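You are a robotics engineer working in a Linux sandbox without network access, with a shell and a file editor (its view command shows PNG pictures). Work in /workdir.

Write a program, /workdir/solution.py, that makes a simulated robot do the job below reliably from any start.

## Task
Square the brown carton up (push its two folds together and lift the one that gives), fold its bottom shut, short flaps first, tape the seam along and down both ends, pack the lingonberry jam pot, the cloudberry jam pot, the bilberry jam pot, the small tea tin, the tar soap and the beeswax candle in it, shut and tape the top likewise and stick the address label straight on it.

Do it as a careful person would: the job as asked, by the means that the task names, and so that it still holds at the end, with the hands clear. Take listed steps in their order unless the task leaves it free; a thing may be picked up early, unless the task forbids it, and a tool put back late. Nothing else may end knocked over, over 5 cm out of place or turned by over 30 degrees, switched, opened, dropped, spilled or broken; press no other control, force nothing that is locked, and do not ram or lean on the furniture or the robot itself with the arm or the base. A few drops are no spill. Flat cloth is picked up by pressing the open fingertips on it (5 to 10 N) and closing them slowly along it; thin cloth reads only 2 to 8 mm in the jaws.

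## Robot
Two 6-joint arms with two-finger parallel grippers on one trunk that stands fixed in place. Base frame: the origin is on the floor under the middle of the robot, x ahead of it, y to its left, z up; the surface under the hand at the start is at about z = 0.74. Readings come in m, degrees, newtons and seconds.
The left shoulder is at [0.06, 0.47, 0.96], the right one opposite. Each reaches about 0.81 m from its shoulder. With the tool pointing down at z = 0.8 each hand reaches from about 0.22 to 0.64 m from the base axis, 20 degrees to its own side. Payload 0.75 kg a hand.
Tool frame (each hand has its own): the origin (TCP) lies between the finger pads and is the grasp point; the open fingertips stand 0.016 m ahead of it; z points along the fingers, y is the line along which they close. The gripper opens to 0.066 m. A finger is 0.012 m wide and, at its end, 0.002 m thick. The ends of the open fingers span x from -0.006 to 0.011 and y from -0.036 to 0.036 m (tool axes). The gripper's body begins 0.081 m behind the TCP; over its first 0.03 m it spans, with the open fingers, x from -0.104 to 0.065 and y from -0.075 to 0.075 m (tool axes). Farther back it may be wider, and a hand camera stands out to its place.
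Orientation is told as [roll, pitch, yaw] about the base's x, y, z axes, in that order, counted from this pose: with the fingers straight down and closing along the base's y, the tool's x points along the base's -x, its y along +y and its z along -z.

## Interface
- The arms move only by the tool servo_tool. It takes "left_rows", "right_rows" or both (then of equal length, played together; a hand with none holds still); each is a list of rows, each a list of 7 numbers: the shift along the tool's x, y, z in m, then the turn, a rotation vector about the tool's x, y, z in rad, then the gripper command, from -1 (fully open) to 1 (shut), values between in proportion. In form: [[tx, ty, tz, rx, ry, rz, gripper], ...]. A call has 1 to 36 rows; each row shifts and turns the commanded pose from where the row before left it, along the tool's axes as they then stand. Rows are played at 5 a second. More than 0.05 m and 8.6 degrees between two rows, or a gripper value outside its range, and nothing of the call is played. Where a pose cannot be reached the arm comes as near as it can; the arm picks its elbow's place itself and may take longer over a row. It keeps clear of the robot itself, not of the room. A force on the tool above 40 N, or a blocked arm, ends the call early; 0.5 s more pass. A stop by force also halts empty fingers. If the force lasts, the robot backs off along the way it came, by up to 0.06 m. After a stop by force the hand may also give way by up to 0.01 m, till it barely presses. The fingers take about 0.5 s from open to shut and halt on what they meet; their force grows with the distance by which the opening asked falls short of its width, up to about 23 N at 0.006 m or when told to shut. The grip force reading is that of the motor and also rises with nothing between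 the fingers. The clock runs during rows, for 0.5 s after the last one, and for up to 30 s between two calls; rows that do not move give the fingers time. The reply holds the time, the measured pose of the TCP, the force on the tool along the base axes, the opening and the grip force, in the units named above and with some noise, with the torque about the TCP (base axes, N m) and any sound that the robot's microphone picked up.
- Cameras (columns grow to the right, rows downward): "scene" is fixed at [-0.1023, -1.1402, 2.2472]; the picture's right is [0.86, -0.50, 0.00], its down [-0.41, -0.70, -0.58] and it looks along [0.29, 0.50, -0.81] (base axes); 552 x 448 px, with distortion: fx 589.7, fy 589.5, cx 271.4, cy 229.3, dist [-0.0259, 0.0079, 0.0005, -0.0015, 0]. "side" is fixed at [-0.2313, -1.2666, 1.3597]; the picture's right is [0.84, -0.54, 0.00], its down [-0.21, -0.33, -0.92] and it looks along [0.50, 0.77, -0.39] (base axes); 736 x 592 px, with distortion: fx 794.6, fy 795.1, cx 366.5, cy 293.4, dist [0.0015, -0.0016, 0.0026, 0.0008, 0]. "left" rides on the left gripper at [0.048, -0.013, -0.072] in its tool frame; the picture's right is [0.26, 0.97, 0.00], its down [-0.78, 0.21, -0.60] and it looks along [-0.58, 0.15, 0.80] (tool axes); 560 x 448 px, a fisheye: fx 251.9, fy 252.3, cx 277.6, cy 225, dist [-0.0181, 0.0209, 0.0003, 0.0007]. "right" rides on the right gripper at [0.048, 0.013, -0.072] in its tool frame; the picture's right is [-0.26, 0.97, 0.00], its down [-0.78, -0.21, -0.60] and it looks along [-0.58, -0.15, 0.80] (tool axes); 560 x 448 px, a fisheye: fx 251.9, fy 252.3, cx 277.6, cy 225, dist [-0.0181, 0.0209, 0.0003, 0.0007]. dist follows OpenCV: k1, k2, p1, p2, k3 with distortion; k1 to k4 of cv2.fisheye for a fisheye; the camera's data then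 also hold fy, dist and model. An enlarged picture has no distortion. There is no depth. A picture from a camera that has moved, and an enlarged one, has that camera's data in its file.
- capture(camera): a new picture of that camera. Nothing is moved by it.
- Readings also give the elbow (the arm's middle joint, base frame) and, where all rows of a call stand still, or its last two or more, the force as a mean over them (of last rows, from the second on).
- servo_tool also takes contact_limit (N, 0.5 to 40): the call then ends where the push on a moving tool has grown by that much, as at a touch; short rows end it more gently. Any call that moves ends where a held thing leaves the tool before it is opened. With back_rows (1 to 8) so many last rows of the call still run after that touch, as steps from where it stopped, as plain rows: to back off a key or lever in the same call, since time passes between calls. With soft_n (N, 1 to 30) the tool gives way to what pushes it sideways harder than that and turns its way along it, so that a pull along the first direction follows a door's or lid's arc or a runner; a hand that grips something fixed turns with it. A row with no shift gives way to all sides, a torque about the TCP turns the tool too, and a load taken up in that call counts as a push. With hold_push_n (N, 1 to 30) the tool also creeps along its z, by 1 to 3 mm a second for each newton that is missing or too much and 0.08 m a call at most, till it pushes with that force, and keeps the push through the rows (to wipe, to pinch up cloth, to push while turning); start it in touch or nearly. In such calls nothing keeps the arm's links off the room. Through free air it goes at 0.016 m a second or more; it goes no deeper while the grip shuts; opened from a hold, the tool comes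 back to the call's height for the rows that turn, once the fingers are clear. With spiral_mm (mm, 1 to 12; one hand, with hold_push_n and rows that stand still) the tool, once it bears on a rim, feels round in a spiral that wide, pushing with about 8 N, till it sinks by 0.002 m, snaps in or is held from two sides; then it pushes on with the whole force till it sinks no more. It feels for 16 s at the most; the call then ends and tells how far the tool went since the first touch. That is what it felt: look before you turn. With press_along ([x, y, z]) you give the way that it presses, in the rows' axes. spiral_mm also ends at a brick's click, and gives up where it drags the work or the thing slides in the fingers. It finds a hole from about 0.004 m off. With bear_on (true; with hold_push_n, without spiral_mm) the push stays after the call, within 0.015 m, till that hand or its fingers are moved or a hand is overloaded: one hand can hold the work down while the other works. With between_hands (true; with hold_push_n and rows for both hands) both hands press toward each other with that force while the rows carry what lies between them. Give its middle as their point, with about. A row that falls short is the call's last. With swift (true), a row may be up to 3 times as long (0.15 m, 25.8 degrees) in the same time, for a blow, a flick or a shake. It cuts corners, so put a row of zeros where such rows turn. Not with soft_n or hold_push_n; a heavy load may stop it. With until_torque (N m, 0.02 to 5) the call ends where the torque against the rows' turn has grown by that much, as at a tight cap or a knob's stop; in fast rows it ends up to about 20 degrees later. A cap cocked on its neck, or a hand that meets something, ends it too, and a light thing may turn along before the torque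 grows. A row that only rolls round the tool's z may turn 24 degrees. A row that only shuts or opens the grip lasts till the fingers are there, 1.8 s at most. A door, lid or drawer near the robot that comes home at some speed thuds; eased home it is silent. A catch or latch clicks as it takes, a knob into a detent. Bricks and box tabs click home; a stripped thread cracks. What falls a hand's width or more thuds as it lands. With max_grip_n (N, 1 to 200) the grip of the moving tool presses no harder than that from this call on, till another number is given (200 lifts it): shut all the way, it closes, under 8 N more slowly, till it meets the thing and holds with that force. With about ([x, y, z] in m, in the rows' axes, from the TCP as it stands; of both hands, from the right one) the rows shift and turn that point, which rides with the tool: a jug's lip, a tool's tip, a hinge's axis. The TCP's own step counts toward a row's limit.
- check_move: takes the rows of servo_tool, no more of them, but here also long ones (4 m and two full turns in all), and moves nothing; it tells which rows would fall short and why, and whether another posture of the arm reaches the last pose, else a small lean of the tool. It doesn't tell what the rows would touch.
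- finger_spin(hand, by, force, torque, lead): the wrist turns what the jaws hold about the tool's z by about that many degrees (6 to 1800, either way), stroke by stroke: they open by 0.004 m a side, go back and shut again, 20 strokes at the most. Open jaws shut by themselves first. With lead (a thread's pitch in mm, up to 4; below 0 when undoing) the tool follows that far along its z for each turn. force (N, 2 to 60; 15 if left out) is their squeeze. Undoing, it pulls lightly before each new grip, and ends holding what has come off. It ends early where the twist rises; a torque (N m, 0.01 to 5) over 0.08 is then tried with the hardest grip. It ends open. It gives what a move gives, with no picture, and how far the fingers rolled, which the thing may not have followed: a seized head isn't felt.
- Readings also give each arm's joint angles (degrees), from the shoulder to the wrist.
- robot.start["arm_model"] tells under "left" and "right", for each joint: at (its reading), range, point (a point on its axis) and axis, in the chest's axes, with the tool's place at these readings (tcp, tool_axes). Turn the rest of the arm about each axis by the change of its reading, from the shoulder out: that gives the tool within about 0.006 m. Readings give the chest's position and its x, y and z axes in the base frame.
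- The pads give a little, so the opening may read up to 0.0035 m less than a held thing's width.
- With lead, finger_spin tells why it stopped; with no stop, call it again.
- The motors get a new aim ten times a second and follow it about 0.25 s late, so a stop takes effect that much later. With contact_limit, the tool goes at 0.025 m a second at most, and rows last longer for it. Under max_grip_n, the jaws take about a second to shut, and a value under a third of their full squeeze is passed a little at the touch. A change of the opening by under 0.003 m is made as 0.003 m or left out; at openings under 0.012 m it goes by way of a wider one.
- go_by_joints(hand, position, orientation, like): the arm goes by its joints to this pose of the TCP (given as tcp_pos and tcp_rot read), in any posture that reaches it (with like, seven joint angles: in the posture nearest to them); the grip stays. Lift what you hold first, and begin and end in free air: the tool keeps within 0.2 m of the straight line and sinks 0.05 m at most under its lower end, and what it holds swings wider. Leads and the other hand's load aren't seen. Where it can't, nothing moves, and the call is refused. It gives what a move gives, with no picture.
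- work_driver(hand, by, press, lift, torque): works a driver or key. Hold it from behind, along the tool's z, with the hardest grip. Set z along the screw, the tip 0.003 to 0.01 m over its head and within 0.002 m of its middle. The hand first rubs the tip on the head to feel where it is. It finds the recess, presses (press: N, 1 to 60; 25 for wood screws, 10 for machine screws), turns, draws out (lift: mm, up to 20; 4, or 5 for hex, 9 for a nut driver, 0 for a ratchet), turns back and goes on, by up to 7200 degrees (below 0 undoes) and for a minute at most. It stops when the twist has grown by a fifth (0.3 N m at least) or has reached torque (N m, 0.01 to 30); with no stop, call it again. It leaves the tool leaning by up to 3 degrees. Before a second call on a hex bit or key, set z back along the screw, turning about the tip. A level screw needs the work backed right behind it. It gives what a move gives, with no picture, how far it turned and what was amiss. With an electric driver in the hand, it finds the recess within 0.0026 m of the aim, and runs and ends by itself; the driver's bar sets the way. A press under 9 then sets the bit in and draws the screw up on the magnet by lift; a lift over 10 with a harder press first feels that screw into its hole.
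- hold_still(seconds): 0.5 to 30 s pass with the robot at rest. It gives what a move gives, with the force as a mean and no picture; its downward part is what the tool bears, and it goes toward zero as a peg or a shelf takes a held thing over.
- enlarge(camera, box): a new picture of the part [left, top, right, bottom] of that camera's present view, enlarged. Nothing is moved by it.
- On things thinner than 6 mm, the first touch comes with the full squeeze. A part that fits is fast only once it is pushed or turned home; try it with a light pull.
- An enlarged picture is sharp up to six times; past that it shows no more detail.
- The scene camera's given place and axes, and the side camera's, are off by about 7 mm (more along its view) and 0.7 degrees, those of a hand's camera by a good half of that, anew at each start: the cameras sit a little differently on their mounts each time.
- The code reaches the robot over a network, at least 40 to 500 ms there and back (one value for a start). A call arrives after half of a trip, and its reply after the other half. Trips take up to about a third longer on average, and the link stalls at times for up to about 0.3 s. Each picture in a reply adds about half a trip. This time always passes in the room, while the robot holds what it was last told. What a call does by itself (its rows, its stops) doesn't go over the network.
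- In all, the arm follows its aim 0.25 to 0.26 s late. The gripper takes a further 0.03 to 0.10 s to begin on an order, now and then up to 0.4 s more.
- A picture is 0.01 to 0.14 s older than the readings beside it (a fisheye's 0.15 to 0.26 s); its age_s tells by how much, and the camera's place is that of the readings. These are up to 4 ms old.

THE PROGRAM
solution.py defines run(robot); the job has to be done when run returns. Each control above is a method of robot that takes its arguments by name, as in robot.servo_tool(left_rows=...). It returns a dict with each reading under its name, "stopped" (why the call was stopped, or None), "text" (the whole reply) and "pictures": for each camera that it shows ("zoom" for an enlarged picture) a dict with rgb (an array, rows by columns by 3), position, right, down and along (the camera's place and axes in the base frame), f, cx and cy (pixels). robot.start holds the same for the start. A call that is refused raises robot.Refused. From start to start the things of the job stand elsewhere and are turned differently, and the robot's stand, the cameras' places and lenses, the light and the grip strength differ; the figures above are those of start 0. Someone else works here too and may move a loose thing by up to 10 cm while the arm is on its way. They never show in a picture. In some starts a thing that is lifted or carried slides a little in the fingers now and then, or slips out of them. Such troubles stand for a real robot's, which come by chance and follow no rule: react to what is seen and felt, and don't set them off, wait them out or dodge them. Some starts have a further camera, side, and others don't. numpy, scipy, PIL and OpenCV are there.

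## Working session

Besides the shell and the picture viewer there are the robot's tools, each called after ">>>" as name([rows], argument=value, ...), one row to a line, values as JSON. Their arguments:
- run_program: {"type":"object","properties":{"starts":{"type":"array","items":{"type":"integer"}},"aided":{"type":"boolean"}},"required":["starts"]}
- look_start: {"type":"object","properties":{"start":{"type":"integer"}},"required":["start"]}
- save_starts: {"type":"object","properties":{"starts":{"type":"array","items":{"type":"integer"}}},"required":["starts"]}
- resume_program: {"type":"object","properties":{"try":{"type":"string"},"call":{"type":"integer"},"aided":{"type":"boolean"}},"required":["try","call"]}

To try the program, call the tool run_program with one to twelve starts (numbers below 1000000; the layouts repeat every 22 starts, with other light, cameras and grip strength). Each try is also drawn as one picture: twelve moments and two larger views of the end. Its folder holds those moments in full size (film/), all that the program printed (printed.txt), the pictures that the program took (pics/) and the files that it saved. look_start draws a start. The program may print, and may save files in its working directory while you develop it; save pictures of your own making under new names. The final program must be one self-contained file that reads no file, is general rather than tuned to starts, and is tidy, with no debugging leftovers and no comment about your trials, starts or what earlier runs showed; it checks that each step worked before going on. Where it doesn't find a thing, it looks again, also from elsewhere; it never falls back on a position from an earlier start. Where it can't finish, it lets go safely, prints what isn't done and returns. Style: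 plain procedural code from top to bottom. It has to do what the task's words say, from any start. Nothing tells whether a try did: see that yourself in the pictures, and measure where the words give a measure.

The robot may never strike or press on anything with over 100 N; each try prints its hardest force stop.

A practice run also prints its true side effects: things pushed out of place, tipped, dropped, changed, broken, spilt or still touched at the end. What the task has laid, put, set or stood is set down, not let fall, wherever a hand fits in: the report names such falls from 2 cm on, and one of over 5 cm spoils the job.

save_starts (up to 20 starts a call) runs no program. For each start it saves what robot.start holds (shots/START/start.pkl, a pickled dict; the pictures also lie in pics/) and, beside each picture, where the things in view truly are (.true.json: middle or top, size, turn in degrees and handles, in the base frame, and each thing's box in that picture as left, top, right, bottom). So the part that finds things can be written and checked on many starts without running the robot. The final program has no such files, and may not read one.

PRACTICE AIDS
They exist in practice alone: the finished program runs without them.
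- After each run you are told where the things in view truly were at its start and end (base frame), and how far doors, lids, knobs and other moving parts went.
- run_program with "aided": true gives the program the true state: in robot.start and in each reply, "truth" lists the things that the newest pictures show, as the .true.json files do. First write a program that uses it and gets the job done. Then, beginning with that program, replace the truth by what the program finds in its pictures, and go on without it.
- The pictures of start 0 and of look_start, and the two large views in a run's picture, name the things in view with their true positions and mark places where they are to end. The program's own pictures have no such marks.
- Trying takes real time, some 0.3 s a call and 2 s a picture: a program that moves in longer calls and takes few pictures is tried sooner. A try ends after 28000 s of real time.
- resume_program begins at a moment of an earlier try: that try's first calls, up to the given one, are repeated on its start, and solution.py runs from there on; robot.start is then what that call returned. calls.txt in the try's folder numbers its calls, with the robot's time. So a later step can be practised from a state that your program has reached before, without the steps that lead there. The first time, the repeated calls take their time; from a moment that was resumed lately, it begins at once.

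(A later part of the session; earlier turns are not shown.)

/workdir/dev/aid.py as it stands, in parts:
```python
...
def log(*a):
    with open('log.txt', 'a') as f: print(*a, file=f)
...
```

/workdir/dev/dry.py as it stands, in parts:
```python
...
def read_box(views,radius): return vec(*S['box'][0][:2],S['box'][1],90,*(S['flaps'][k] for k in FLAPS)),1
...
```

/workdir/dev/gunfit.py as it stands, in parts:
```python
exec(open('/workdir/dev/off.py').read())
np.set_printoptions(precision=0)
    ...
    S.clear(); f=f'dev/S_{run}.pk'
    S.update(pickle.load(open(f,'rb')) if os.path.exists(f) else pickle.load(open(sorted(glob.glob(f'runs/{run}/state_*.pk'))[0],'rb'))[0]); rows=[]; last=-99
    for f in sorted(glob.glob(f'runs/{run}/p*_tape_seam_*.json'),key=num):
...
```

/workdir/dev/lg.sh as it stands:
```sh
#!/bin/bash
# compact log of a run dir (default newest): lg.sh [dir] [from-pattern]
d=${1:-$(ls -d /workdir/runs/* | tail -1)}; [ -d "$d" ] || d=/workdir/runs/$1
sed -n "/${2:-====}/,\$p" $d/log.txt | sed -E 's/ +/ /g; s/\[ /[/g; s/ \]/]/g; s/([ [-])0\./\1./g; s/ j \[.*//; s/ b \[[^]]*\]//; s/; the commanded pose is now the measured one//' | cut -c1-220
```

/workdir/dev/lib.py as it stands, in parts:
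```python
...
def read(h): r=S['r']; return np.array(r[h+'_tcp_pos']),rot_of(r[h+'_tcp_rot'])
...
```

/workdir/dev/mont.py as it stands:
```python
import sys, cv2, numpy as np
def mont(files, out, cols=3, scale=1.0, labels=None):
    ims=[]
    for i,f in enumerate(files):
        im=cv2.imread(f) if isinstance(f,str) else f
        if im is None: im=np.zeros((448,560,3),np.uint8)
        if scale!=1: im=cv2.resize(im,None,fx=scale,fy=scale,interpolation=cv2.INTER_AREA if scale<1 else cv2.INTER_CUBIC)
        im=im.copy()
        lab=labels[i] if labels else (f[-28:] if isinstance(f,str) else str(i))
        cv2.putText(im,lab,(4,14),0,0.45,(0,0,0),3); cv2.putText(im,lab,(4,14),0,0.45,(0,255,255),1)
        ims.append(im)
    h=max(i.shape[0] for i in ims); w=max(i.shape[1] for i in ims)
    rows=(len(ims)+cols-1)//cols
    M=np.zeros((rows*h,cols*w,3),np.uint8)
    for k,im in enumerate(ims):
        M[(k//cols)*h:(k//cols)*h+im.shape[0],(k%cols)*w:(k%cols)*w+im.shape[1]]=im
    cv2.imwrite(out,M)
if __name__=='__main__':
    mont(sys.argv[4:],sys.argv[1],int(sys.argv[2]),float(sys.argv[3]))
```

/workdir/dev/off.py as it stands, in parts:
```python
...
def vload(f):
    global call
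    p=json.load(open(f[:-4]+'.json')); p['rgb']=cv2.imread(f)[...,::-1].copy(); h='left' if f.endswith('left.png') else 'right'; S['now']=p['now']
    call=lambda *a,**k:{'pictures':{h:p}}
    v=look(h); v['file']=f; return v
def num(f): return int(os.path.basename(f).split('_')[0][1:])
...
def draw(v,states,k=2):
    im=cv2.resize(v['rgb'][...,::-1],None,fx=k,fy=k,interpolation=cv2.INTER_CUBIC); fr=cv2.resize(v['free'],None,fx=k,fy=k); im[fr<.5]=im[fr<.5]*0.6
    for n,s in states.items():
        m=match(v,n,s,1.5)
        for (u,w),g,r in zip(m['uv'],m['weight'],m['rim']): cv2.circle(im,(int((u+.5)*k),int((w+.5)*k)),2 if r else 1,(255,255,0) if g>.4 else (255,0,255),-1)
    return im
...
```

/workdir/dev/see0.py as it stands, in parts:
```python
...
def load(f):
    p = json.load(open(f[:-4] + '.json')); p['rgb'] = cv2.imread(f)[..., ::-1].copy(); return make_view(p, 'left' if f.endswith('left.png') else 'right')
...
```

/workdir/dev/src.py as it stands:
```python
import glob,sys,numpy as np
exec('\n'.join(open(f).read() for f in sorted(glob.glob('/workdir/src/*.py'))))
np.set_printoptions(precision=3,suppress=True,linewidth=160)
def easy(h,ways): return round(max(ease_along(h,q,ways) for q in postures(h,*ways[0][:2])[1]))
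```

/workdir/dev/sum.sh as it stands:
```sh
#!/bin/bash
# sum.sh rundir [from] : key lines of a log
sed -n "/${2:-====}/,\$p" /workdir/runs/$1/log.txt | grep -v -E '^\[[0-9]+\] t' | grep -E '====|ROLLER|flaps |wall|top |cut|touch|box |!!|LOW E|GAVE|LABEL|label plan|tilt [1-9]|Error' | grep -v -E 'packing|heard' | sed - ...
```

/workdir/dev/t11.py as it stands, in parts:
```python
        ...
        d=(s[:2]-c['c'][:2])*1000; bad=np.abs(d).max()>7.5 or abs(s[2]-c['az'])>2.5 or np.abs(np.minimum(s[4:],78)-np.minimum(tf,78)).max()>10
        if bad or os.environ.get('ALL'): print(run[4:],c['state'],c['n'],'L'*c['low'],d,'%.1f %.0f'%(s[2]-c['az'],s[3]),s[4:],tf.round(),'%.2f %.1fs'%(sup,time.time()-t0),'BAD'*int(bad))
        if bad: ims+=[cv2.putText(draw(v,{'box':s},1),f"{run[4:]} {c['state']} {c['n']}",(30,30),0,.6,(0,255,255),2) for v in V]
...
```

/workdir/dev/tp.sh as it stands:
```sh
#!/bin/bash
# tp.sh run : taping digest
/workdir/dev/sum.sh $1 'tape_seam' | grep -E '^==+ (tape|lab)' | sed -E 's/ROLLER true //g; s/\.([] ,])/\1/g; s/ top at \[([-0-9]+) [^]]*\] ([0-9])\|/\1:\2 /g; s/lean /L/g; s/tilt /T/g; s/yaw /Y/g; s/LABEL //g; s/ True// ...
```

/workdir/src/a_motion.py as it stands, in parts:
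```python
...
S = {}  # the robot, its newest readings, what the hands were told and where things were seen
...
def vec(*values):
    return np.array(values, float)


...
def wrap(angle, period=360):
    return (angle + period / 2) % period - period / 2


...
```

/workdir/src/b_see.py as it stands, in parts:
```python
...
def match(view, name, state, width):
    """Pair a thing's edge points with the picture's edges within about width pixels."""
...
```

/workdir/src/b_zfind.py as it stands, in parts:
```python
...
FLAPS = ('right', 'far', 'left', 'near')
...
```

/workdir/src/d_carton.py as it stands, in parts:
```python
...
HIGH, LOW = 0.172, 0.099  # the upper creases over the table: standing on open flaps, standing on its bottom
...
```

>>> run_program(starts=[11,1,5], aided=true)

```text
start 11: the program ran to its end; ended at 525 s after 326 calls; force stops 0; side effects: none; picture: runs/087_start11/film.png
truly, at the start (base frame, m): brown carton middle [0.463, -0.125, 0.742], turned -96.0 degrees; lingonberry jam pot middle [0.582, 0.04, 0.771], turned -177.0 degrees; brown carton inside top [0.422, -0.121, 0.818], turned -96.0 degrees; cloudberry jam pot middle [0.36, 0.078, 0.771], turned 178.0 degrees; bilberry jam pot middle [0.352, 0.171, 0.771], turned 70.0 degrees; small tea tin middle [0.45, 0.185, 0.774], turned -1.0 degrees; tar soap middle [0.494, 0.282, 0.753], turned -86.0 degrees; beeswax candle middle [0.452, 0.042, 0.769], turned -46.0 degrees; address label middle [0.625, 0.159, 0.815], turned -93.0 degrees; brown carton left bottom flap middle [0.384, -0.087, 0.748], turned to 0.0 degrees (shut 90.0, open 0.0); brown carton front bottom flap middle [0.378, -0.117, 0.742], turned to 0.0 degrees (shut 90.0, open 0.0);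 brown carton left wall middle [0.466, -0.095, 0.748], turned to 2.0 degrees (shut 90.0, open 0.0); brown carton back bottom flap middle [0.363, -0.266, 0.751], turned to 0.0 degrees (shut 90.0, open 0.0); brown carton right bottom flap middle [0.364, -0.296, 0.744], turned to -0.0 degrees (shut 90.0, open 0.0); brown carton back wall middle [0.449, -0.274, 0.751], turned to 178.0 degrees (shut 90.0, open 0.0); brown carton right wall middle [0.446, -0.304, 0.744], turned to 2.0 degrees (shut 90.0, open 0.0)
truly, at the end (base frame, m): brown carton middle [0.363, -0.043, 0.864], turned -180.0 degrees; lingonberry jam pot middle [0.582, 0.04, 0.771], turned -177.0 degrees; brown carton inside top [0.363, -0.12, 0.906], turned -180.0 degrees; cloudberry jam pot middle [0.292, -0.58, 0.771], turned -167.0 degrees; bilberry jam pot middle [0.361, 0.236, 0.771], turned 54.0 degrees; small tea tin middle [0.409, 0.356, 0.774], turned -2.0 degrees; tar soap middle [0.494, 0.282, 0.753], turned -86.0 degrees; beeswax candle middle [0.4, -0.608, 0.769], turned -46.0 degrees; address label middle [0.625, 0.159, 0.815], turned -93.0 degrees; brown carton back bottom flap middle [0.357, -0.166, 0.935], turned to 53.0 degrees (shut 90.0, open 0.0); brown carton back wall middle [0.357, -0.197, 0.864], turned to 92.4 degrees (shut 90.0, open 0.0); red tape gun middle [0.503, -0.518, 0.769], turned -14.0 degrees; brown carton right bottom flap middle [0.291, -0.121, 0.909], turned to 88.7 degrees (shut 90.0, open 0.0); brown carton left bottom flap middle [0.428, -0.118, 0.909], turned to 88.7 degrees (shut 90.0, open 0.0); brown carton back top flap middle [0.357, -0.196, 0.778], turned to 1.3 degrees (shut 90.0, open 0.0); brown carton front bottom flap middle [0.363, -0.074,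 0.935], turned to 52.8 degrees (shut 90.0, open 0.0)
truly, parts that move: brown carton left bottom flap turns from 90 (shut) to 0 (open) degrees: 0 at the start, 0 to 103.2 on the way, 88.7 at the end; brown carton front bottom flap turns from 90 (shut) to 0 (open) degrees: 0 at the start, -1.3 to 90.3 on the way, 52.8 at the end; brown carton left wall turns from 90 (shut) to 0 (open) degrees: 2 at the start, 2 to 98.2 on the way, 87.6 at the end; brown carton back bottom flap turns from 90 (shut) to 0 (open) degrees: 0 at the start, -7.7 to 90.3 on the way, 53 at the end; brown carton right bottom flap turns from 90 (shut) to 0 (open) degrees: -0 at the start, -0.1 to 109.9 on the way, 88.7 at the end; brown carton back wall turns from 90 (shut) to 0 (open) degrees: 178 at the start, 45 to 178 on the way, 92.4 at the end; brown carton right wall turns from 90 (shut) to 0 (open) degrees: 2 at the start, 2 to 135 on the way, 87.6 at the end; brown carton right top flap turns from 90 (shut) to 0 (open) degrees: -0 at the start, -0.1 to -0 on the way, -0 at the end
GAVE UP tape_seam the tape does not take all along the seam

start 1: the program ran to its end; ended at 646 s after 372 calls; force stops 0; side effects: none; picture: runs/087_start1/film.png
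truly, at the start (base frame, m): brown carton middle [0.45, -0.275, 0.742], turned -90.0 degrees; lingonberry jam pot middle [0.496, -0.118, 0.771], turned -61.0 degrees; brown carton inside top [0.408, -0.275, 0.818], turned -90.0 degrees; cloudberry jam pot middle [0.36, 0.163, 0.771], turned -85.0 degrees; bilberry jam pot middle [0.488, 0.052, 0.771], turned -6.0 degrees; small tea tin middle [0.408, -0.104, 0.774], turned 112.0 degrees; tar soap middle [0.363, 0.079, 0.753], turned 65.0 degrees; beeswax candle middle [0.442, -0.015, 0.769], turned 81.0 degrees; address label middle [0.605, -0.02, 0.815], turned -90.0 degrees; brown carton front bottom flap middle [0.364, -0.275, 0.742], turned to 0.0 degrees (shut 90.0, open 0.0); brown carton left bottom flap middle [0.367, -0.245, 0.748], turned to 0.0 degrees (shut 90.0, open 0.0); brown carton back bottom flap middle [0.363, -0.425, 0.751], turned to 0.0 degrees (shut 90.0, open 0.0); brown carton left wall middle [0.45, -0.245, 0.748], turned to 2.0 degrees (shut 90.0, open 0.0); brown carton back wall middle [0.45, -0.425, 0.751], turned to 178.0 degrees (shut 90.0, open 0.0); brown carton right bottom flap middle [0.367, -0.455, 0.744], turned to -0.0 degrees (shut 90.0, open 0.0); brown carton right wall middle [0.45, -0.455, 0.744], turned to 2.0 degrees (shut 90.0, open 0.0)
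truly, at the end (base frame, m): brown carton middle [0.379, -0.041, 0.864], turned 176.0 degrees; lingonberry jam pot middle [0.545, -0.785, 0.771], turned 164.0 degrees; brown carton inside top [0.375, -0.118, 0.906], turned 176.0 degrees; cloudberry jam pot middle [0.366, 0.203, 0.771], turned -100.0 degrees; bilberry jam pot middle [0.517, 0.093, 0.771], turned 8.0 degrees; small tea tin middle [0.377, -0.904, 0.774], turned 97.0 degrees; tar soap middle [0.443, -0.81, 0.753], turned 60.0 degrees; beeswax candle middle [0.303, -0.824, 0.769], turned 66.0 degrees; address label middle [0.605, -0.02, 0.815], turned -90.0 degrees; brown carton back wall middle [0.363, -0.194, 0.864], turned to 92.6 degrees (shut 90.0, open 0.0); brown carton back bottom flap middle [0.366, -0.156, 0.912], turned to 90.3 degrees (shut 90.0, open 0.0); brown carton left bottom flap middle [0.44, -0.121, 0.908], turned to 90.0 degrees (shut 90.0, open 0.0); brown carton right bottom flap middle [0.303, -0.115, 0.908], turned to 90.0 degrees (shut 90.0, open 0.0); red tape gun middle [0.484, -0.688, 0.769], turned 9.0 degrees; brown carton back top flap middle [0.363, -0.193, 0.778], turned to 2.0 degrees (shut 90.0, open 0.0); brown carton left wall middle [0.478, -0.125, 0.864], turned to 87.4 degrees (shut 90.0, open 0.0)
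truly, parts that move: brown carton front bottom flap turns from 90 (shut) to 0 (open) degrees: 0 at the start, -1.2 to 90.3 on the way, 90.3 at the end; brown carton left bottom flap turns from 90 (shut) to 0 (open) degrees: 0 at the start, 0 to 107.6 on the way, 90 at the end; brown carton back bottom flap turns from 90 (shut) to 0 (open) degrees: 0 at the start, -4.3 to 90.3 on the way, 90.3 at the end; brown carton left wall turns from 90 (shut) to 0 (open) degrees: 2 at the start, 2 to 98.5 on the way, 87.4 at the end; brown carton back wall turns from 90 (shut) to 0 (open) degrees: 178 at the start, 45 to 178 on the way, 92.6 at the end; brown carton right bottom flap turns from 90 (shut) to 0 (open) degrees: -0 at the start, -0 to 111.3 on the way, 90 at the end; brown carton right wall turns from 90 (shut) to 0 (open) degrees: 2 at the start, 2 to 135 on the way, 87.4 at the end; brown carton right top flap turns from 90 (shut) to 0 (open) degrees: -0 at the start, -0 to -0 on the way, -0 at the end
GAVE UP tape_seam the tape does not hold the flaps down

start 5: the program ran to its end; ended at 958 s after 447 calls; force stops 0; side effects: none; picture: runs/087_start5/film.png
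truly, at the start (base frame, m): brown carton middle [0.456, -0.353, 0.742], turned -82.0 degrees; lingonberry jam pot middle [0.462, -0.162, 0.771], turned -124.0 degrees; brown carton inside top [0.414, -0.359, 0.818], turned -82.0 degrees; cloudberry jam pot middle [0.561, -0.165, 0.771], turned -90.0 degrees; bilberry jam pot middle [0.244, -0.092, 0.771], turned -14.0 degrees; small tea tin middle [0.365, -0.082, 0.774], turned -54.0 degrees; tar soap middle [0.44, -0.055, 0.753], turned 93.0 degrees; beeswax candle middle [0.272, -0.015, 0.769], turned -156.0 degrees; address label middle [0.544, -0.024, 0.815], turned -70.0 degrees; brown carton left bottom flap middle [0.37, -0.334, 0.748], turned to 0.0 degrees (shut 90.0, open 0.0); brown carton front bottom flap middle [0.37, -0.365, 0.742], turned to 0.0 degrees (shut 90.0, open 0.0); brown carton left wall middle [0.452, -0.323, 0.748], turned to 2.0 degrees (shut 90.0, open 0.0); brown carton back bottom flap middle [0.39, -0.513, 0.751], turned to 0.0 degrees (shut 90.0, open 0.0); brown carton back wall middle [0.475, -0.502, 0.751], turned to 178.0 degrees (shut 90.0, open 0.0); brown carton right bottom flap middle [0.398, -0.542, 0.744], turned to -0.0 degrees (shut 90.0, open 0.0); brown carton right wall middle [0.479, -0.532, 0.744], turned to 2.0 degrees (shut 90.0, open 0.0)
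truly, at the end (base frame, m): brown carton middle [0.349, -0.073, 0.864], turned 172.0 degrees; lingonberry jam pot middle [0.45, -0.897, 0.771], turned 116.0 degrees; brown carton inside top [0.338, -0.149, 0.906], turned 172.0 degrees; cloudberry jam pot middle [0.561, -0.165, 0.771], turned -90.0 degrees; bilberry jam pot middle [0.285, -0.96, 0.771], turned -133.0 degrees; small tea tin middle [0.295, -0.69, 0.774], turned -69.0 degrees; tar soap middle [0.664, -0.797, 0.753], turned 5.0 degrees; beeswax candle middle [0.26, -0.595, 0.769], turned 113.0 degrees; address label middle [0.544, -0.024, 0.815], turned -70.0 degrees; brown carton back wall middle [0.326, -0.224, 0.864], turned to 90.5 degrees (shut 90.0, open 0.0); brown carton back bottom flap middle [0.331, -0.187, 0.912], turned to 90.3 degrees (shut 90.0, open 0.0); brown carton left bottom flap middle [0.406, -0.158, 0.908], turned to 90.0 degrees (shut 90.0, open 0.0); brown carton left wall middle [0.443, -0.164, 0.864], turned to 89.5 degrees (shut 90.0, open 0.0); brown carton back top flap middle [0.326, -0.223, 0.778], turned to 2.1 degrees (shut 90.0, open 0.0); brown carton right bottom flap middle [0.27, -0.139, 0.908], turned to 90.0 degrees (shut 90.0, open 0.0); brown carton front bottom flap middle [0.344, -0.11, 0.912], turned to 90.3 degrees (shut 90.0, open 0.0)
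truly, parts that move: brown carton left bottom flap turns from 90 (shut) to 0 (open) degrees: 0 at the start, 0 to 108.6 on the way, 90 at the end; brown carton front bottom flap turns from 90 (shut) to 0 (open) degrees: 0 at the start, -1 to 90.3 on the way, 90.3 at the end; brown carton left wall turns from 90 (shut) to 0 (open) degrees: 2 at the start, 2 to 104.4 on the way, 89.5 at the end; brown carton back bottom flap turns from 90 (shut) to 0 (open) degrees: 0 at the start, -3.2 to 90.3 on the way, 90.3 at the end; brown carton back wall turns from 90 (shut) to 0 (open) degrees: 178 at the start, 45 to 178 on the way, 90.5 at the end; brown carton right bottom flap turns from 90 (shut) to 0 (open) degrees: -0 at the start, -0 to 113.5 on the way, 90 at the end; brown carton right wall turns from 90 (shut) to 0 (open) degrees: 2 at the start, 2 to 135 on the way, 89.5 at the end; brown carton right top flap turns from 90 (shut) to 0 (open) degrees: -0 at the start, -0.1 to 0.3 on the way, 0.2 at the end
GAVE UP tape_seam the tape does not hold the flaps down
```

```bash
cd /workdir && cat > dev/er.sh <<'EOF'
#!/bin/bash
# er.sh rundir [from] [to]: finder errors and events
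sed -n "/${2:-====}/,/${3:-==== end}/p" /workdir/runs/$1/log.txt | grep -E '====|ERR|^   (box|tube|supports|toppled|stuck|label left)|!!|LOW E|GAVE|Error|^wall|^cut|label plan|LABEL' | grep -v -E "heard: (rip|snap)'" | sed -E "s/^   (box|tube) \[.*\] ([0-9.]+)$/s\2/; s/ +/ /g; s/\[ /[/g; s/ \]/]/g; s/([ [s-])0\./\1./g; s/ERR find_//; s/ERR //; s/ cpu [01]$//; s/ [0-9:]{8}$//; s/; the commanded.*//; s/ tilt 90//" | cut -c1-260 | tr '\n' '|' | sed 's/|====/\n==/g'; echo
EOF
chmod +x dev/er.sh; for r in 087_start11 087_start1 087_start5; do echo "## $r"; dev/er.sh $r; grep -E "==== (survey|end)" runs/$r/log.txt; done
```

```text
## 087_start11
==== survey 0 t0| supports {'tar so': .87, 'lingon': .93, 'cloudb': .98, 'bilber': .91, 'small ': .94, 'beeswa': .9}| survey tar +4,-0,+0.2 | ling +2,-0 | clou +2,+1 | bilb +3,+1 | smal +3,-0 | bees +3,-0 | +1,+0,+0.3 wall 2/2.0 at [.464 -.125] -96 | gun +0,+2,+0.3 | label +3,-1,-.1 cpu 26
== clear_work_area 28 t28| good smal -0,-3| good smal -1,-4| good bilb +1,-1| good bilb +1,-2| good clou +6,-3| good clou +1,+1| good bees +5,-5| good bees +1,-1
== square_up 81 t138| carton +7,-2,-.0 wall 2/2.0 at [.47 -.127] -96| carton -4,-3,+0.3 wall 2/2.0 at [.408 -.118] -99| carton +5,-1,-.1 wall 2/2.0 at [.435 -.104] -90| carton -1,-5,+0.2 wall 2/2.0 at [.408 -.107] -91|s.61| tube -5,-0,+0.5 wall 11/None at [.412 -.085] -90| LOW EASE (travel) -2 right fold_over:1340| LOW EASE -5 right fold_over:1354| LOW EASE -6 right fold_over:1357|s.88| tube -3,+0,-.5 wall 89/89.9 at [.418 -.069] -90
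== stand_up 185 t287|s.65| box -3,-0,+0.5 f-4/0 n-1/2 l4/0 r1/-1 at [.365 -.106] -5 cpu 2
== shut_flaps 198 t314|s.75| box -1,+1,-.5 f54/53 n6/2 l2/0 r0/-1 at [.368 -.106] -4 cpu 2|s.75| box +0,+1,-1.0 f54/53 n69/54 l1/0 r-0/-1 at [.367 -.106] -4|s.81| box +1,+0,-.1 f92/88 n82/80 l30/30 r-0/-1 at [.367 -.11] -4|s.82| box +2,-3,-.8 f92/88 n82/84 l43/44 r2/-1 at [.367 -.117] -6|s.82| box +2,+1,+0.5 f87/90 n85/90 l92/89 r90/90 at [.367 -.114] -4
== tape_seam 251 t418| still_there gun ?|wall 1 True 8 0|wall at -.001180075413445475 .008890344751849594|GAVE UP the tape does not take all along the seam
== end 326 t525|
==== end 326 t525 03:02:08
## 087_start1
==== survey 0 t0| supports {'tar so': .96, 'lingon': .88, 'cloudb': .94, 'bilber': .91, 'small ': .92, 'beeswa': .91}| survey tar -2,+1,+0.0 | ling -2,+2 | clou -2,+1 | bilb -2,-0 | smal -2,+1 | bees -2,+1 | -2,+2,+0.3 wall 2/2.0 at [.448 -.273] -90 | gun -1,+3,+0.3 | label -3,+0,-.0 cpu 28
== clear_work_area 28 t31| good clou -2,+2| good clou -2,+2| good tar +1,+1,-.1| good tar +2,+4,-.1| good bilb -2,-1| good bilb -1,-0| good bees +1,+0| good bees +0,+2| good smal +1,-1| good smal +1,+1| good ling -1,+1| good ling +0,-0
== square_up 110 t203| carton -1,+2,+0.1 wall 2/2.0 at [.449 -.273] -90| carton -0,+2,-.0 wall 2/2.0 at [.397 -.162] -81| carton +0,+1,+0.1 wall 2/2.0 at [.403 -.178] -86|s.94| tube -2,+6,-.8 wall 12/None at [.406 -.154] -87|s.89| tube +0,-1,-1.3 wall 90/90.2 at [.415 -.129] -88
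== stand_up 199 t340|s.69| box -9,+2,+0.5 f-3/0 n6/1 l4/0 r2/-1 at [.368 -.111] -5
== shut_flaps 214 t370|s.85| box -2,+3,+0.3 f56/55 n1/1 l2/0 r1/-1 at [.377 -.112] -6|s.85| box -1,+3,-.4 f56/55 n65/56 l1/0 r0/-1 at [.374 -.114] -5|s.87| box -0,+3,-.3 f96/88 n81/80 l31/31 r1/-1 at [.374 -.117] -5|s.91| box -0,+2,+0.0 f90/88 n82/84 l44/44 r2/-1 at [.375 -.12] -7|s.85| box -2,+4,+0.9 f88/90 n85/90 l91/89 r90/90 at [.373 -.118] -6
== tape_seam 267 t477| still_there gun ?|wall 1 True 8 0|wall at -.005088072169422073 -.00919860518328612|wall -1 True 61 0|cut low True|cut True|s.75| box -2,+2,+0.5 f83/90 n87/90 l87/90 r0/90 at [.369 -.116] -4|GAVE UP the tape does not hold the flaps down
== end 372 t646|
==== end 372 t646 03:04:06
## 087_start5
==== survey 0 t0| supports {'tar so': .99, 'lingon': .88, 'cloudb': .87, 'bilber': .79, 'small ': .97, 'beeswa': .79}| survey tar -1,+0,+0.4 | ling -2,+1 | clou -4,+0 | bilb +1,+0 | smal -1,+1 | bees -1,-0 | -2,+2,-.3 wall 2/2.0 at [.454 -.351] -82 | gun -1,+5,+0.7 | label -1,-0,-.3 cpu 27
== clear_work_area 28 t41| good bees +1,-2| good bees +0,+0| good smal +1,+0| good smal +2,+1| good bilb +1,-3| good bilb +1,+2| good ling +0,+1| good ling +2,-2| good tar +2,+2,-.5| good tar +4,+0,-.6
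== square_up 94 t213| carton -0,+2,-.7 wall 2/2.0 at [.456 -.351] -83| carton +0,+1,+0.4 wall 2/2.0 at [.355 -.145] -74| carton +1,+0,-.0 wall 2/2.0 at [.318 -.135] -88| carton +1,+1,+0.1 wall 2/2.0 at [.326 -.18] -89|s.91| tube +2,+8,-.6 wall 12/None at [.324 -.118] -89|s.59| tube +24,+4,+1.0 wall 92/90.7 at [.353 -.082] -86
== stand_up 193 t397|s.91| box +1,+3,-.9 f2/0 n1/1 l4/0 r1/-1 at [.343 -.112] -5
== shut_flaps 207 t430|s.78| box -4,+3,-.8 f56/56 n5/1 l3/0 r2/-1 at [.34 -.112] -5|s.85| box +0,+2,-.1 f58/56 n71/57 l2/0 r1/-1 at [.339 -.112] -4|s.62| box -20,-1,-.1 f76/88 n12/80 l30/31 r2/-1 at [.318 -.12] -4|s.87| box -2,+3,+0.0 f92/88 n-6/71 l17/15 r1/-1 at [.334 -.129] -6|s.9| box -1,+2,-.3 f80/77 n2/80 l15/14 r2/-1 at [.339 -.137] -5|s.89| box -1,+2,-.1 f80/76 n-12/82 l15/14 r2/-1 at [.337 -.138] -5|s.6| box -17,-1,-.5 f79/86 n-1/85 l34/35 r2/-1 at [.321 -.148] -6|s.78| box -5,+1,-.4 f83/81 n-7/80 l17/16 r3/-1 at [.328 -.162] -9|s.89| box -0,+1,+0.2 f85/80 n-0/79 l17/16 r4/1 at [.345 -.118] -5|s.89| box +0,+2,+0.3 f82/78 n1/81 l17/16 r3/1 at [.346 -.122] -5 cpu 2|s.89| box -0,+1,-.4 f81/78 n6/81 l16/16 r3/1 at [.343 -.125] -4|s.87| box -1,+2,-1.1 f90/86 n83/85 l37/36 r2/1 at [.341 -.13] -5|s.84| box -1,+2,-.5 f88/87 n85/86 l43/44 r5/1 at [.337 -.146] -8|s.91| box -2,+4,-.2 f91/90 n84/90 l91/89 r89/90 at [.336 -.143] -8
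== tape_seam 352 t770| still_there gun ?|wall 1 True 8 0|wall at .004853919914148158 .004333244400651537|wall -1 True 61 0|cut low False|cut True|s.81| box -1,+2,-.5 f84/90 n86/90 l91/90 r-1/90 at [.336 -.146] -8|GAVE UP the tape does not hold the flaps down
== end 447 t958|
==== end 447 t958 03:08:22
```

```bash
cd /workdir && for r in 087_start11 087_start1 087_start5; do echo "## $r"; dev/tp.sh $r; done; cat dev/boxcases.py | head -30
```

```text
## 087_start11
==== tape_seam 251 t418| [145 21 -11] L8 T98 Y4 r[145 10 -15]| [121 15 -13] L12 T98 Y1 r[106 9 -17]|wall 1 8 0|wall at -.001 .008| [101 24 14] L9 T98 Y2 r[97 20 11]| top found 3 [100 5 8]| [104 4 12] L10 T99 Y-0 r[101 -1 8]|102:0 98:0 86:0 78:0 61:0  [99 -18 12] L22 T92 Y10 r[61 -9 5]|67:0  [71 -22 12] L8 T95 Y1 r[67 -11 10]|87:0 79:0 73:0 67:0  [68 -23 11] L10 T90 Y-0 r[67 -2 6]|84:0 78:0 70:0  [70 -59 12] L10 T89 Y1 r[70 -36 6]|84:0 83:0 78:0 68:0  [80 -93 15] L17 T66 Y-5 r[68 5 -18]|79:0 75:0 66:0  [79 -95 13] L17 T70 Y-7 r[66 -14 -14]|GAVE UP the tape does not take all along the seam
## 087_start1
==== tape_seam 267 t477| [141 42 -25] L7 T102 Y1 r[142 9 -21]| [121 29 -20] L12 T102 Y0 r[106 7 -16]| [122 15 -16] L13 T103 Y-2 r[102 -9 -13]|wall 1 8 0|wall at -.005 -.009| [100 22 15] L9 T102 Y-0 r[94 1 19]| top found 3 [95 -10 18]| [98 9 15] L9 T105 Y2 r[96 -19 18]|88:1 78:0 66:1 52:1 39:0 27:1  [30 3 14] L10 T104 Y1 r[27 -28 18]|12:1  top at [ -28 18] 1|-13:0 -25:1 -37:1 -47:0 -60:1 -72:1 -84:0 -94:1 -107:0 -124:0  [-123 6 2] L8 T103 Y-2 r[-124 -35 5]| [-137 16 -14] L60 T98 Y10 r[-143 -24 -13]| [-123 20 -32] L53 T100 Y10 r[-115 -21 -16]| [-124 10 -32] L52 T101 Y10 r[-114 -32 -15]|wall -1 61 0|cut low|cut|| ERR find_box -2,+2,+0.5 T90 f83/90 n87/90 l87/90 r0/90 at [.369 -.116] -4 cpu 1|GAVE UP the tape does not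 hold the flaps down
## 087_start5
==== tape_seam 352 t770| [146 9 -15] L9 T96 Y-0 r[144 9 -16]| [121 3 -13] L12 T95 Y2 r[112 4 -15]|wall 1 8 0|wall at .004 .004| [109 6 10] L12 T95 Y2 r[104 7 8]| top found 0 [104 7 8]| [113  6] L12 T95 Y3 r[107 2 5]|104:0 97:0 86:0 47:1 34:0 23:1  [45 -9 11] L15 T91 Y4 r[23 6 10]|11:1 1:0 -10:1 -22:1 -31:0 -42:1 -53:1 -66:0 -81:1 -93:1 -104:0 -116:1  [-98 -15 11] L15 T89 Y6 r[-116 3 8]| [-145 4 -7] L61 T89 Y3 r[-144 16 -10]| [-121 -3 -26] L54 T90 Y-1 r[-105 18 -15]|wall -1 61 0|cut low False|cut|| ERR find_box -1,+2,-.5 T90 f84/90 n86/90 l91/90 r-1/90 at [.336 -.146] -8 cpu 1|GAVE UP the tape does not hold the flaps down
# cases of find_box from old logs: (state, height, files, true centre, az, flaps)
import re,glob,os
def box_cases(run):
    L=open(f'/workdir/runs/{run}/log.txt').read().split('\n'); F={int(os.path.basename(f).split('_')[0][1:]):f for f in glob.glob(f'/workdir/runs/{run}/p*.png')}
    out=[]; n=0; low=False
    for i,l in enumerate(L):
        m=re.match(r'\s+@(\d+)',l)
        if m: n=int(m[1])
        if l.startswith('====  flip'): flipping=0
        m=re.match(r'\s+box (\w+) \[(.*)\] (\S+)',l)
        if m:
            st=m[1]; c=[float(x) for x in m[2].split()]; fl=eval(L[i+1].split('flaps')[1])
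            k=2 if st in('open','taped','left','held') else 1
            fs=[F[j] for j in range(n-8,n) if j in F and F[j].endswith(('left.png','right.png'))][-k:]
            if '_flip_' in fs[-1] and st=='open': low=True
            out.append(dict(run=run,state=st,low=low,files=fs,c=c,az=float(m[3]),flaps=fl,n=n))
    return out
```

```bash
cd /workdir && dev/lg.sh 087_start11 'wall at' | head -24 | cut -c1-150; ls runs/087_start11/*tape_seam_s*.png | head -12
```

```text
wall at -.001180075413445475 .008890344751849594
[276] t456 tape_seam:1794 r p [.473 -.113 1.16] e [1 10 9] [1 2 0] F [-12 -5 -11] gap 22
[277] t457 settle_gun:1682 r p [.472 -.111 1.158] e [4 8 10] [1 2 -1] F [-8 -5 -8] gap 22
[278] t460 press_down:240 r p [.47 -.112 1.128] e [2 6 -20] [0 1 1] F [13 7 4] gap 22
 @279 bb=90 K=93 fb=90 lb=90 rb=90 R=87 [.369, -.035, .864] 177.0 90
 ROLLER true [101. 24. 14.] lean 9 tilt 98 yaw 2 read [97. 20. 11.] box [.362 -.112 .74] -3.0
[280] t461 press_down:240 r p [.468 -.115 1.128] e [1 9 0] [0 1 1] F [13 7 4] gap 22
[281] t462 press_down:240 r p [.468 -.12 1.128] e [1 8 0] [1 1 1] F [12 7 5] gap 22
[282] !! ['heard: rip']
[282] t463 press_down:240 r p [.469 -.129 1.126] e [3 5 -2] [1 0 1] F [10 4 6] gap 22
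 top found 3 [100. 5. 8.]
[283] t464 press_down:240 r p [.467 -.136 1.126] e [2 7 0] [1 0 1] F [11 6 6] gap 22
 @284 bb=90 K=93 fb=90 lb=90 rb=90 R=87 [.369, -.035, .864] 177.0 90
 ROLLER true [104. 4. 12.] lean 10 tilt 99 yaw -0 read [101. -1. 8.] box [.362 -.112 .74] -3.0
[285] t466 press_down:240 r p [.467 -.137 1.125] e [2 6 -1] [1 0 1] F [9 5 8] gap 22
[286] t467 press_down:240 r p [.462 -.141 1.124] e [8 0 -2] [1 -2 1] F [11 4 7] gap 22
 top at [102. -7. 6.] 0
[287] t468 press_down:240 r p [.453 -.143 1.123] e [12 -2 0] [0 -3 1] F [15 4 6] gap 22
 top at [98. -10. 6.] 0
[288] t469 press_down:240 r p [.442 -.143 1.123] e [12 -3 -1] [0 -3 1] F [10 2 5] gap 23
 top at [86. -13. 5.] 0
[289] t470 press_down:240 r p [.432 -.142 1.122] e [15 -3 -1] [0 -3 1] F [14 4 7] gap 24
 top at [78. -12. 4.] 0
[290] t472 press_down:240 r p [.418 -.137 1.123] e [13 0 1] [0 -2 2] F [11 3 7] gap 24
runs/087_start11/p264_tape_seam_side.png
runs/087_start11/p275_tape_seam_side.png
runs/087_start11/p279_tape_seam_side.png
runs/087_start11/p284_tape_seam_side.png
runs/087_start11/p291_tape_seam_side.png
runs/087_start11/p294_tape_seam_side.png
runs/087_start11/p300_tape_seam_side.png
runs/087_start11/p305_tape_seam_side.png
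runs/087_start11/p311_tape_seam_side.png
runs/087_start11/p316_tape_seam_side.png
```

```bash
cd /workdir/runs/087_start11 && python3 ../../dev/mont.py /tmp/m.png 2 0.9 p275_tape_seam_side.png p284_tape_seam_side.png p291_tape_seam_side.png p300_tape_seam_side.png
```

```text
(no output)
```

View /tmp/m.png

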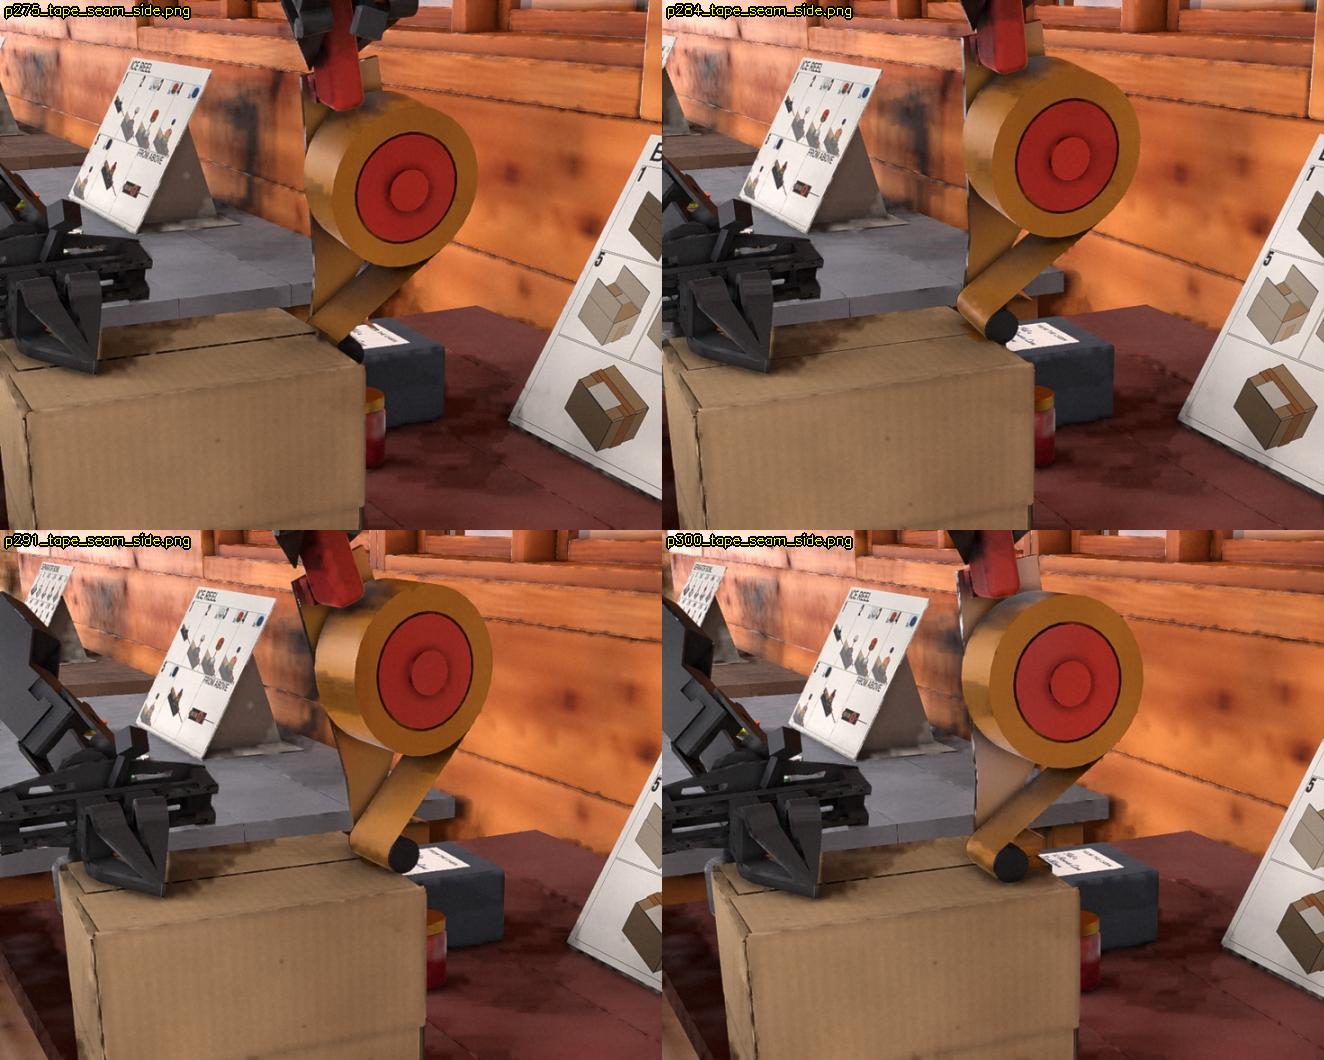

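```bash
cd /workdir && cat > dev/cases.py <<'EOF'
# cases of finder calls in shadow-mode runs
exec(open('/workdir/dev/off.py').read())
import re
def hand_pics(run): return sorted(glob.glob(f'/workdir/runs/{run}/p[0-9]*_[lr]*t.png'),key=num)
def restore(f):
    d=os.path.dirname(f); st=sorted(glob.glob(d+'/state_*.pk'),key=lambda g:int(g.split('_')[-1][:-3])); st=[g for g in st if int(g.split('_')[-1][:-3])<num(f)][-1:] or st[:1]
    S.clear(); S.update(pickle.load(open(st[0],'rb'))[0]); S.update({k:pickle.loads(bytes.fromhex(v)) for k,v in json.load(open(f[:-4]+'.json'))['S'].items()})
def truth_of(fs):
    T={}
    for f in fs: T.update({t['name'].replace('brown carton ',''):t for t in json.load(open(f[:-4]+'.json'))['truth'] or []})
    return T
def finder_cases(run,what):
    """pictures taken between the previous ERR line and each ERR line of that finder"""
    L=open(f'/workdir/runs/{run}/log.txt').read().split('\n'); P=hand_pics(run); n=0; out=[]; k=0
    for l in L:
        m=re.match(r'\[(\d+)\]|\s+@(\d+)|====  \S+ (\d+)',l)
        if m: n=int(m[1] or m[2] or m[3])
        if re.match(r'   (box|tube) \[',l): k+=1
        if 'ERR' in l:
            if l.split()[1]==what:
                fs=[f for f in P if num(f)<=n+2]
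                if what=='find_box':
                    fs=[f for f in P if num(f)<=n+2]; 
                    while len(fs) and not fs[-1].endswith('right.png'): fs.pop()
                    fs=fs[-2*k:]
                else: fs=[f for f in P if num(f)<=n+1][-max(k,1):]
                out.append((fs,l.strip()))
            k=0
    return out
def true_box(fs):
    T=truth_of(fs); high=S['crease']==HIGH
    names=dict(zip(('far','near','left','right'),('left','right','front','back') if high else ('right','left','front','back')))
    fl=vec(*[T.get(f"{names[k]} {'bottom' if high else 'top'} flap",{'now':np.nan})['now'] for k in FLAPS])
    t,b=T.get('brown carton'),T.get('back wall')
    return (np.r_[(vec(*t['centre'])+b['centre'])[:2]/2,wrap(t['yaw'],180)] if t and b else np.full(3,np.nan)),fl
EOF
cat > dev/tb.py <<'EOF'
exec(open('/workdir/dev/cases.py').read()); ims=[]; np.set_printoptions(precision=0); n=nb=0; E=[]
def log(*a): pass
for run in [os.path.basename(d) for a in sys.argv[1:] for d in sorted(glob.glob('/workdir/runs/'+a+'*'))]:
    for fs,line in finder_cases(run,'find_box'):
        restore(fs[0]); V=[vload(f) for f in fs[:2]]; c,tf=true_box(fs[:2]); ex=vec(*[S['flaps'][k] for k in FLAPS]); t0=time.time()
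        s,sup=read_box(V,0.12); d=(s[:2]-c[:2])*1000; n+=1
        bad=np.abs(d).max()>7.5 or abs(s[2]-c[2])>2.5 or np.nanmax(np.r_[0,np.abs(np.minimum(s[4:],78)-np.minimum(tf,78))/(10,14,10,18)])>1
        E.append(np.r_[d,s[2]-c[2],sup]); nb+=bad
        if bad or sup<.62 or os.environ.get('ALL'): print(run,num(fs[0]),'L'*(S['crease']==LOW),d,'%.1f %.0f'%(s[2]-c[2],s[3]),s[4:],'true',tf.round(),'exp',ex,'%.2f %.1fs'%(sup,time.time()-t0),'BAD'*int(bad))
        if bad: ims+=[cv2.putText(draw(v,{'box':s},1),f"{run} {num(v['file'])}",(30,30),0,.6,(0,255,255),2) for v in V]
np.set_printoptions(precision=1); print(n,'cases',nb,'bad; mean',np.nanmean(E,0),'sd',np.nanstd(E,0))
if ims: mont(ims[:12],'/tmp/m.png',4,0.85)
EOF
python3 dev/tb.py 087
```

```text
087_start1 211  [-9.  2.] 0.5 91 [ 2. -3.  4.  6.] true [-1.  0.  0.  1.] exp [0. 0. 0. 0.] 0.69 1.4s BAD
087_start1 368  [-2.  2.] 0.5 89 [ 0. 83. 87. 87.] true [90. 90. 90. 90.] exp [90. 90. 90. 90.] 0.75 0.6s BAD
087_start5 235  [-20.  -1.] -0.1 99 [ 2. 77. 30. 12.] true [-1. 88. 31. 80.] exp [ 1. 85. 35. 85.] 0.62 1.3s BAD
087_start5 242  [-2.  3.] 0.0 88 [ 1. 92. 17. -6.] true [-1. 88. 15. 71.] exp [ 0. 55.  0. 55.] 0.87 1.5s BAD
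087_start5 250  [-1.  2.] -0.3 91 [ 2. 80. 15.  2.] true [-1. 77. 14. 80.] exp [ 1. 92. 17. 55.] 0.90 1.4s BAD
087_start5 259  [-1.  2.] -0.1 91 [  2.  80.  15. -12.] true [-1. 76. 14. 82.] exp [ 2. 80. 15. 55.] 0.89 1.5s BAD
087_start5 281  [-5.  1.] -0.4 89 [ 3. 83. 17. -7.] true [-1. 81. 16. 80.] exp [ 0. 55.  0. 55.] 0.78 1.4s BAD
087_start5 294  [-0.  1.] 0.2 90 [ 4. 85. 17. -0.] true [ 1. 80. 16. 79.] exp [ 3. 83. 17. -7.] 0.89 1.4s BAD
087_start5 303  [0. 2.] 0.3 91 [ 3. 82. 17.  1.] true [ 1. 78. 16. 81.] exp [ 4. 85. 17. 55.] 0.89 1.3s BAD
087_start5 312  [-0.  1.] -0.4 91 [ 3. 81. 16.  6.] true [ 1. 78. 16. 81.] exp [ 3. 82. 17. 55.] 0.89 1.4s BAD
087_start5 327  [-6. -2.] -1.4 87 [ 6. 89. 36. -6.] true [ 1. 86. 36. 85.] exp [ 3. 85. 35. 85.] 0.60 1.3s BAD
087_start5 443  [-1.  2.] -0.5 90 [-1. 84. 91. 86.] true [90. 90. 90. 90.] exp [90. 90. 90. 90.] 0.81 0.6s BAD
29 cases 12 bad; mean [-1.9  1.5 -0.2  0.8] sd [4.3 1.7 0.5 0.1]
```

```bash
cd /workdir && cat > dev/sb.py <<'EOF'
# sb.py run n n ... : show box cases large
exec(open('/workdir/dev/cases.py').read()); ims=[]
def log(*a): pass
for a in sys.argv[1:]:
    run,n=a.split(':')
    for fs,line in finder_cases(run,'find_box'):
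        if num(fs[0])==int(n):
            restore(fs[0]); V=[vload(f) for f in fs[:2]]; s,sup=read_box(V,0.12)
            ims+=[cv2.putText(draw(v,{'box':s},2),f"{run} {num(v['file'])}",(30,30),0,.8,(0,255,255),2) for v in V]
mont(ims,'/tmp/m.png',2 if len(ims)<=4 else 4,0.62 if len(ims)<=4 else .42,labels=['']*len(ims))
EOF
python3 dev/sb.py 087_start5:235 087_start5:250 087_start1:368 087_start1:211
```

```text
(no output)
```

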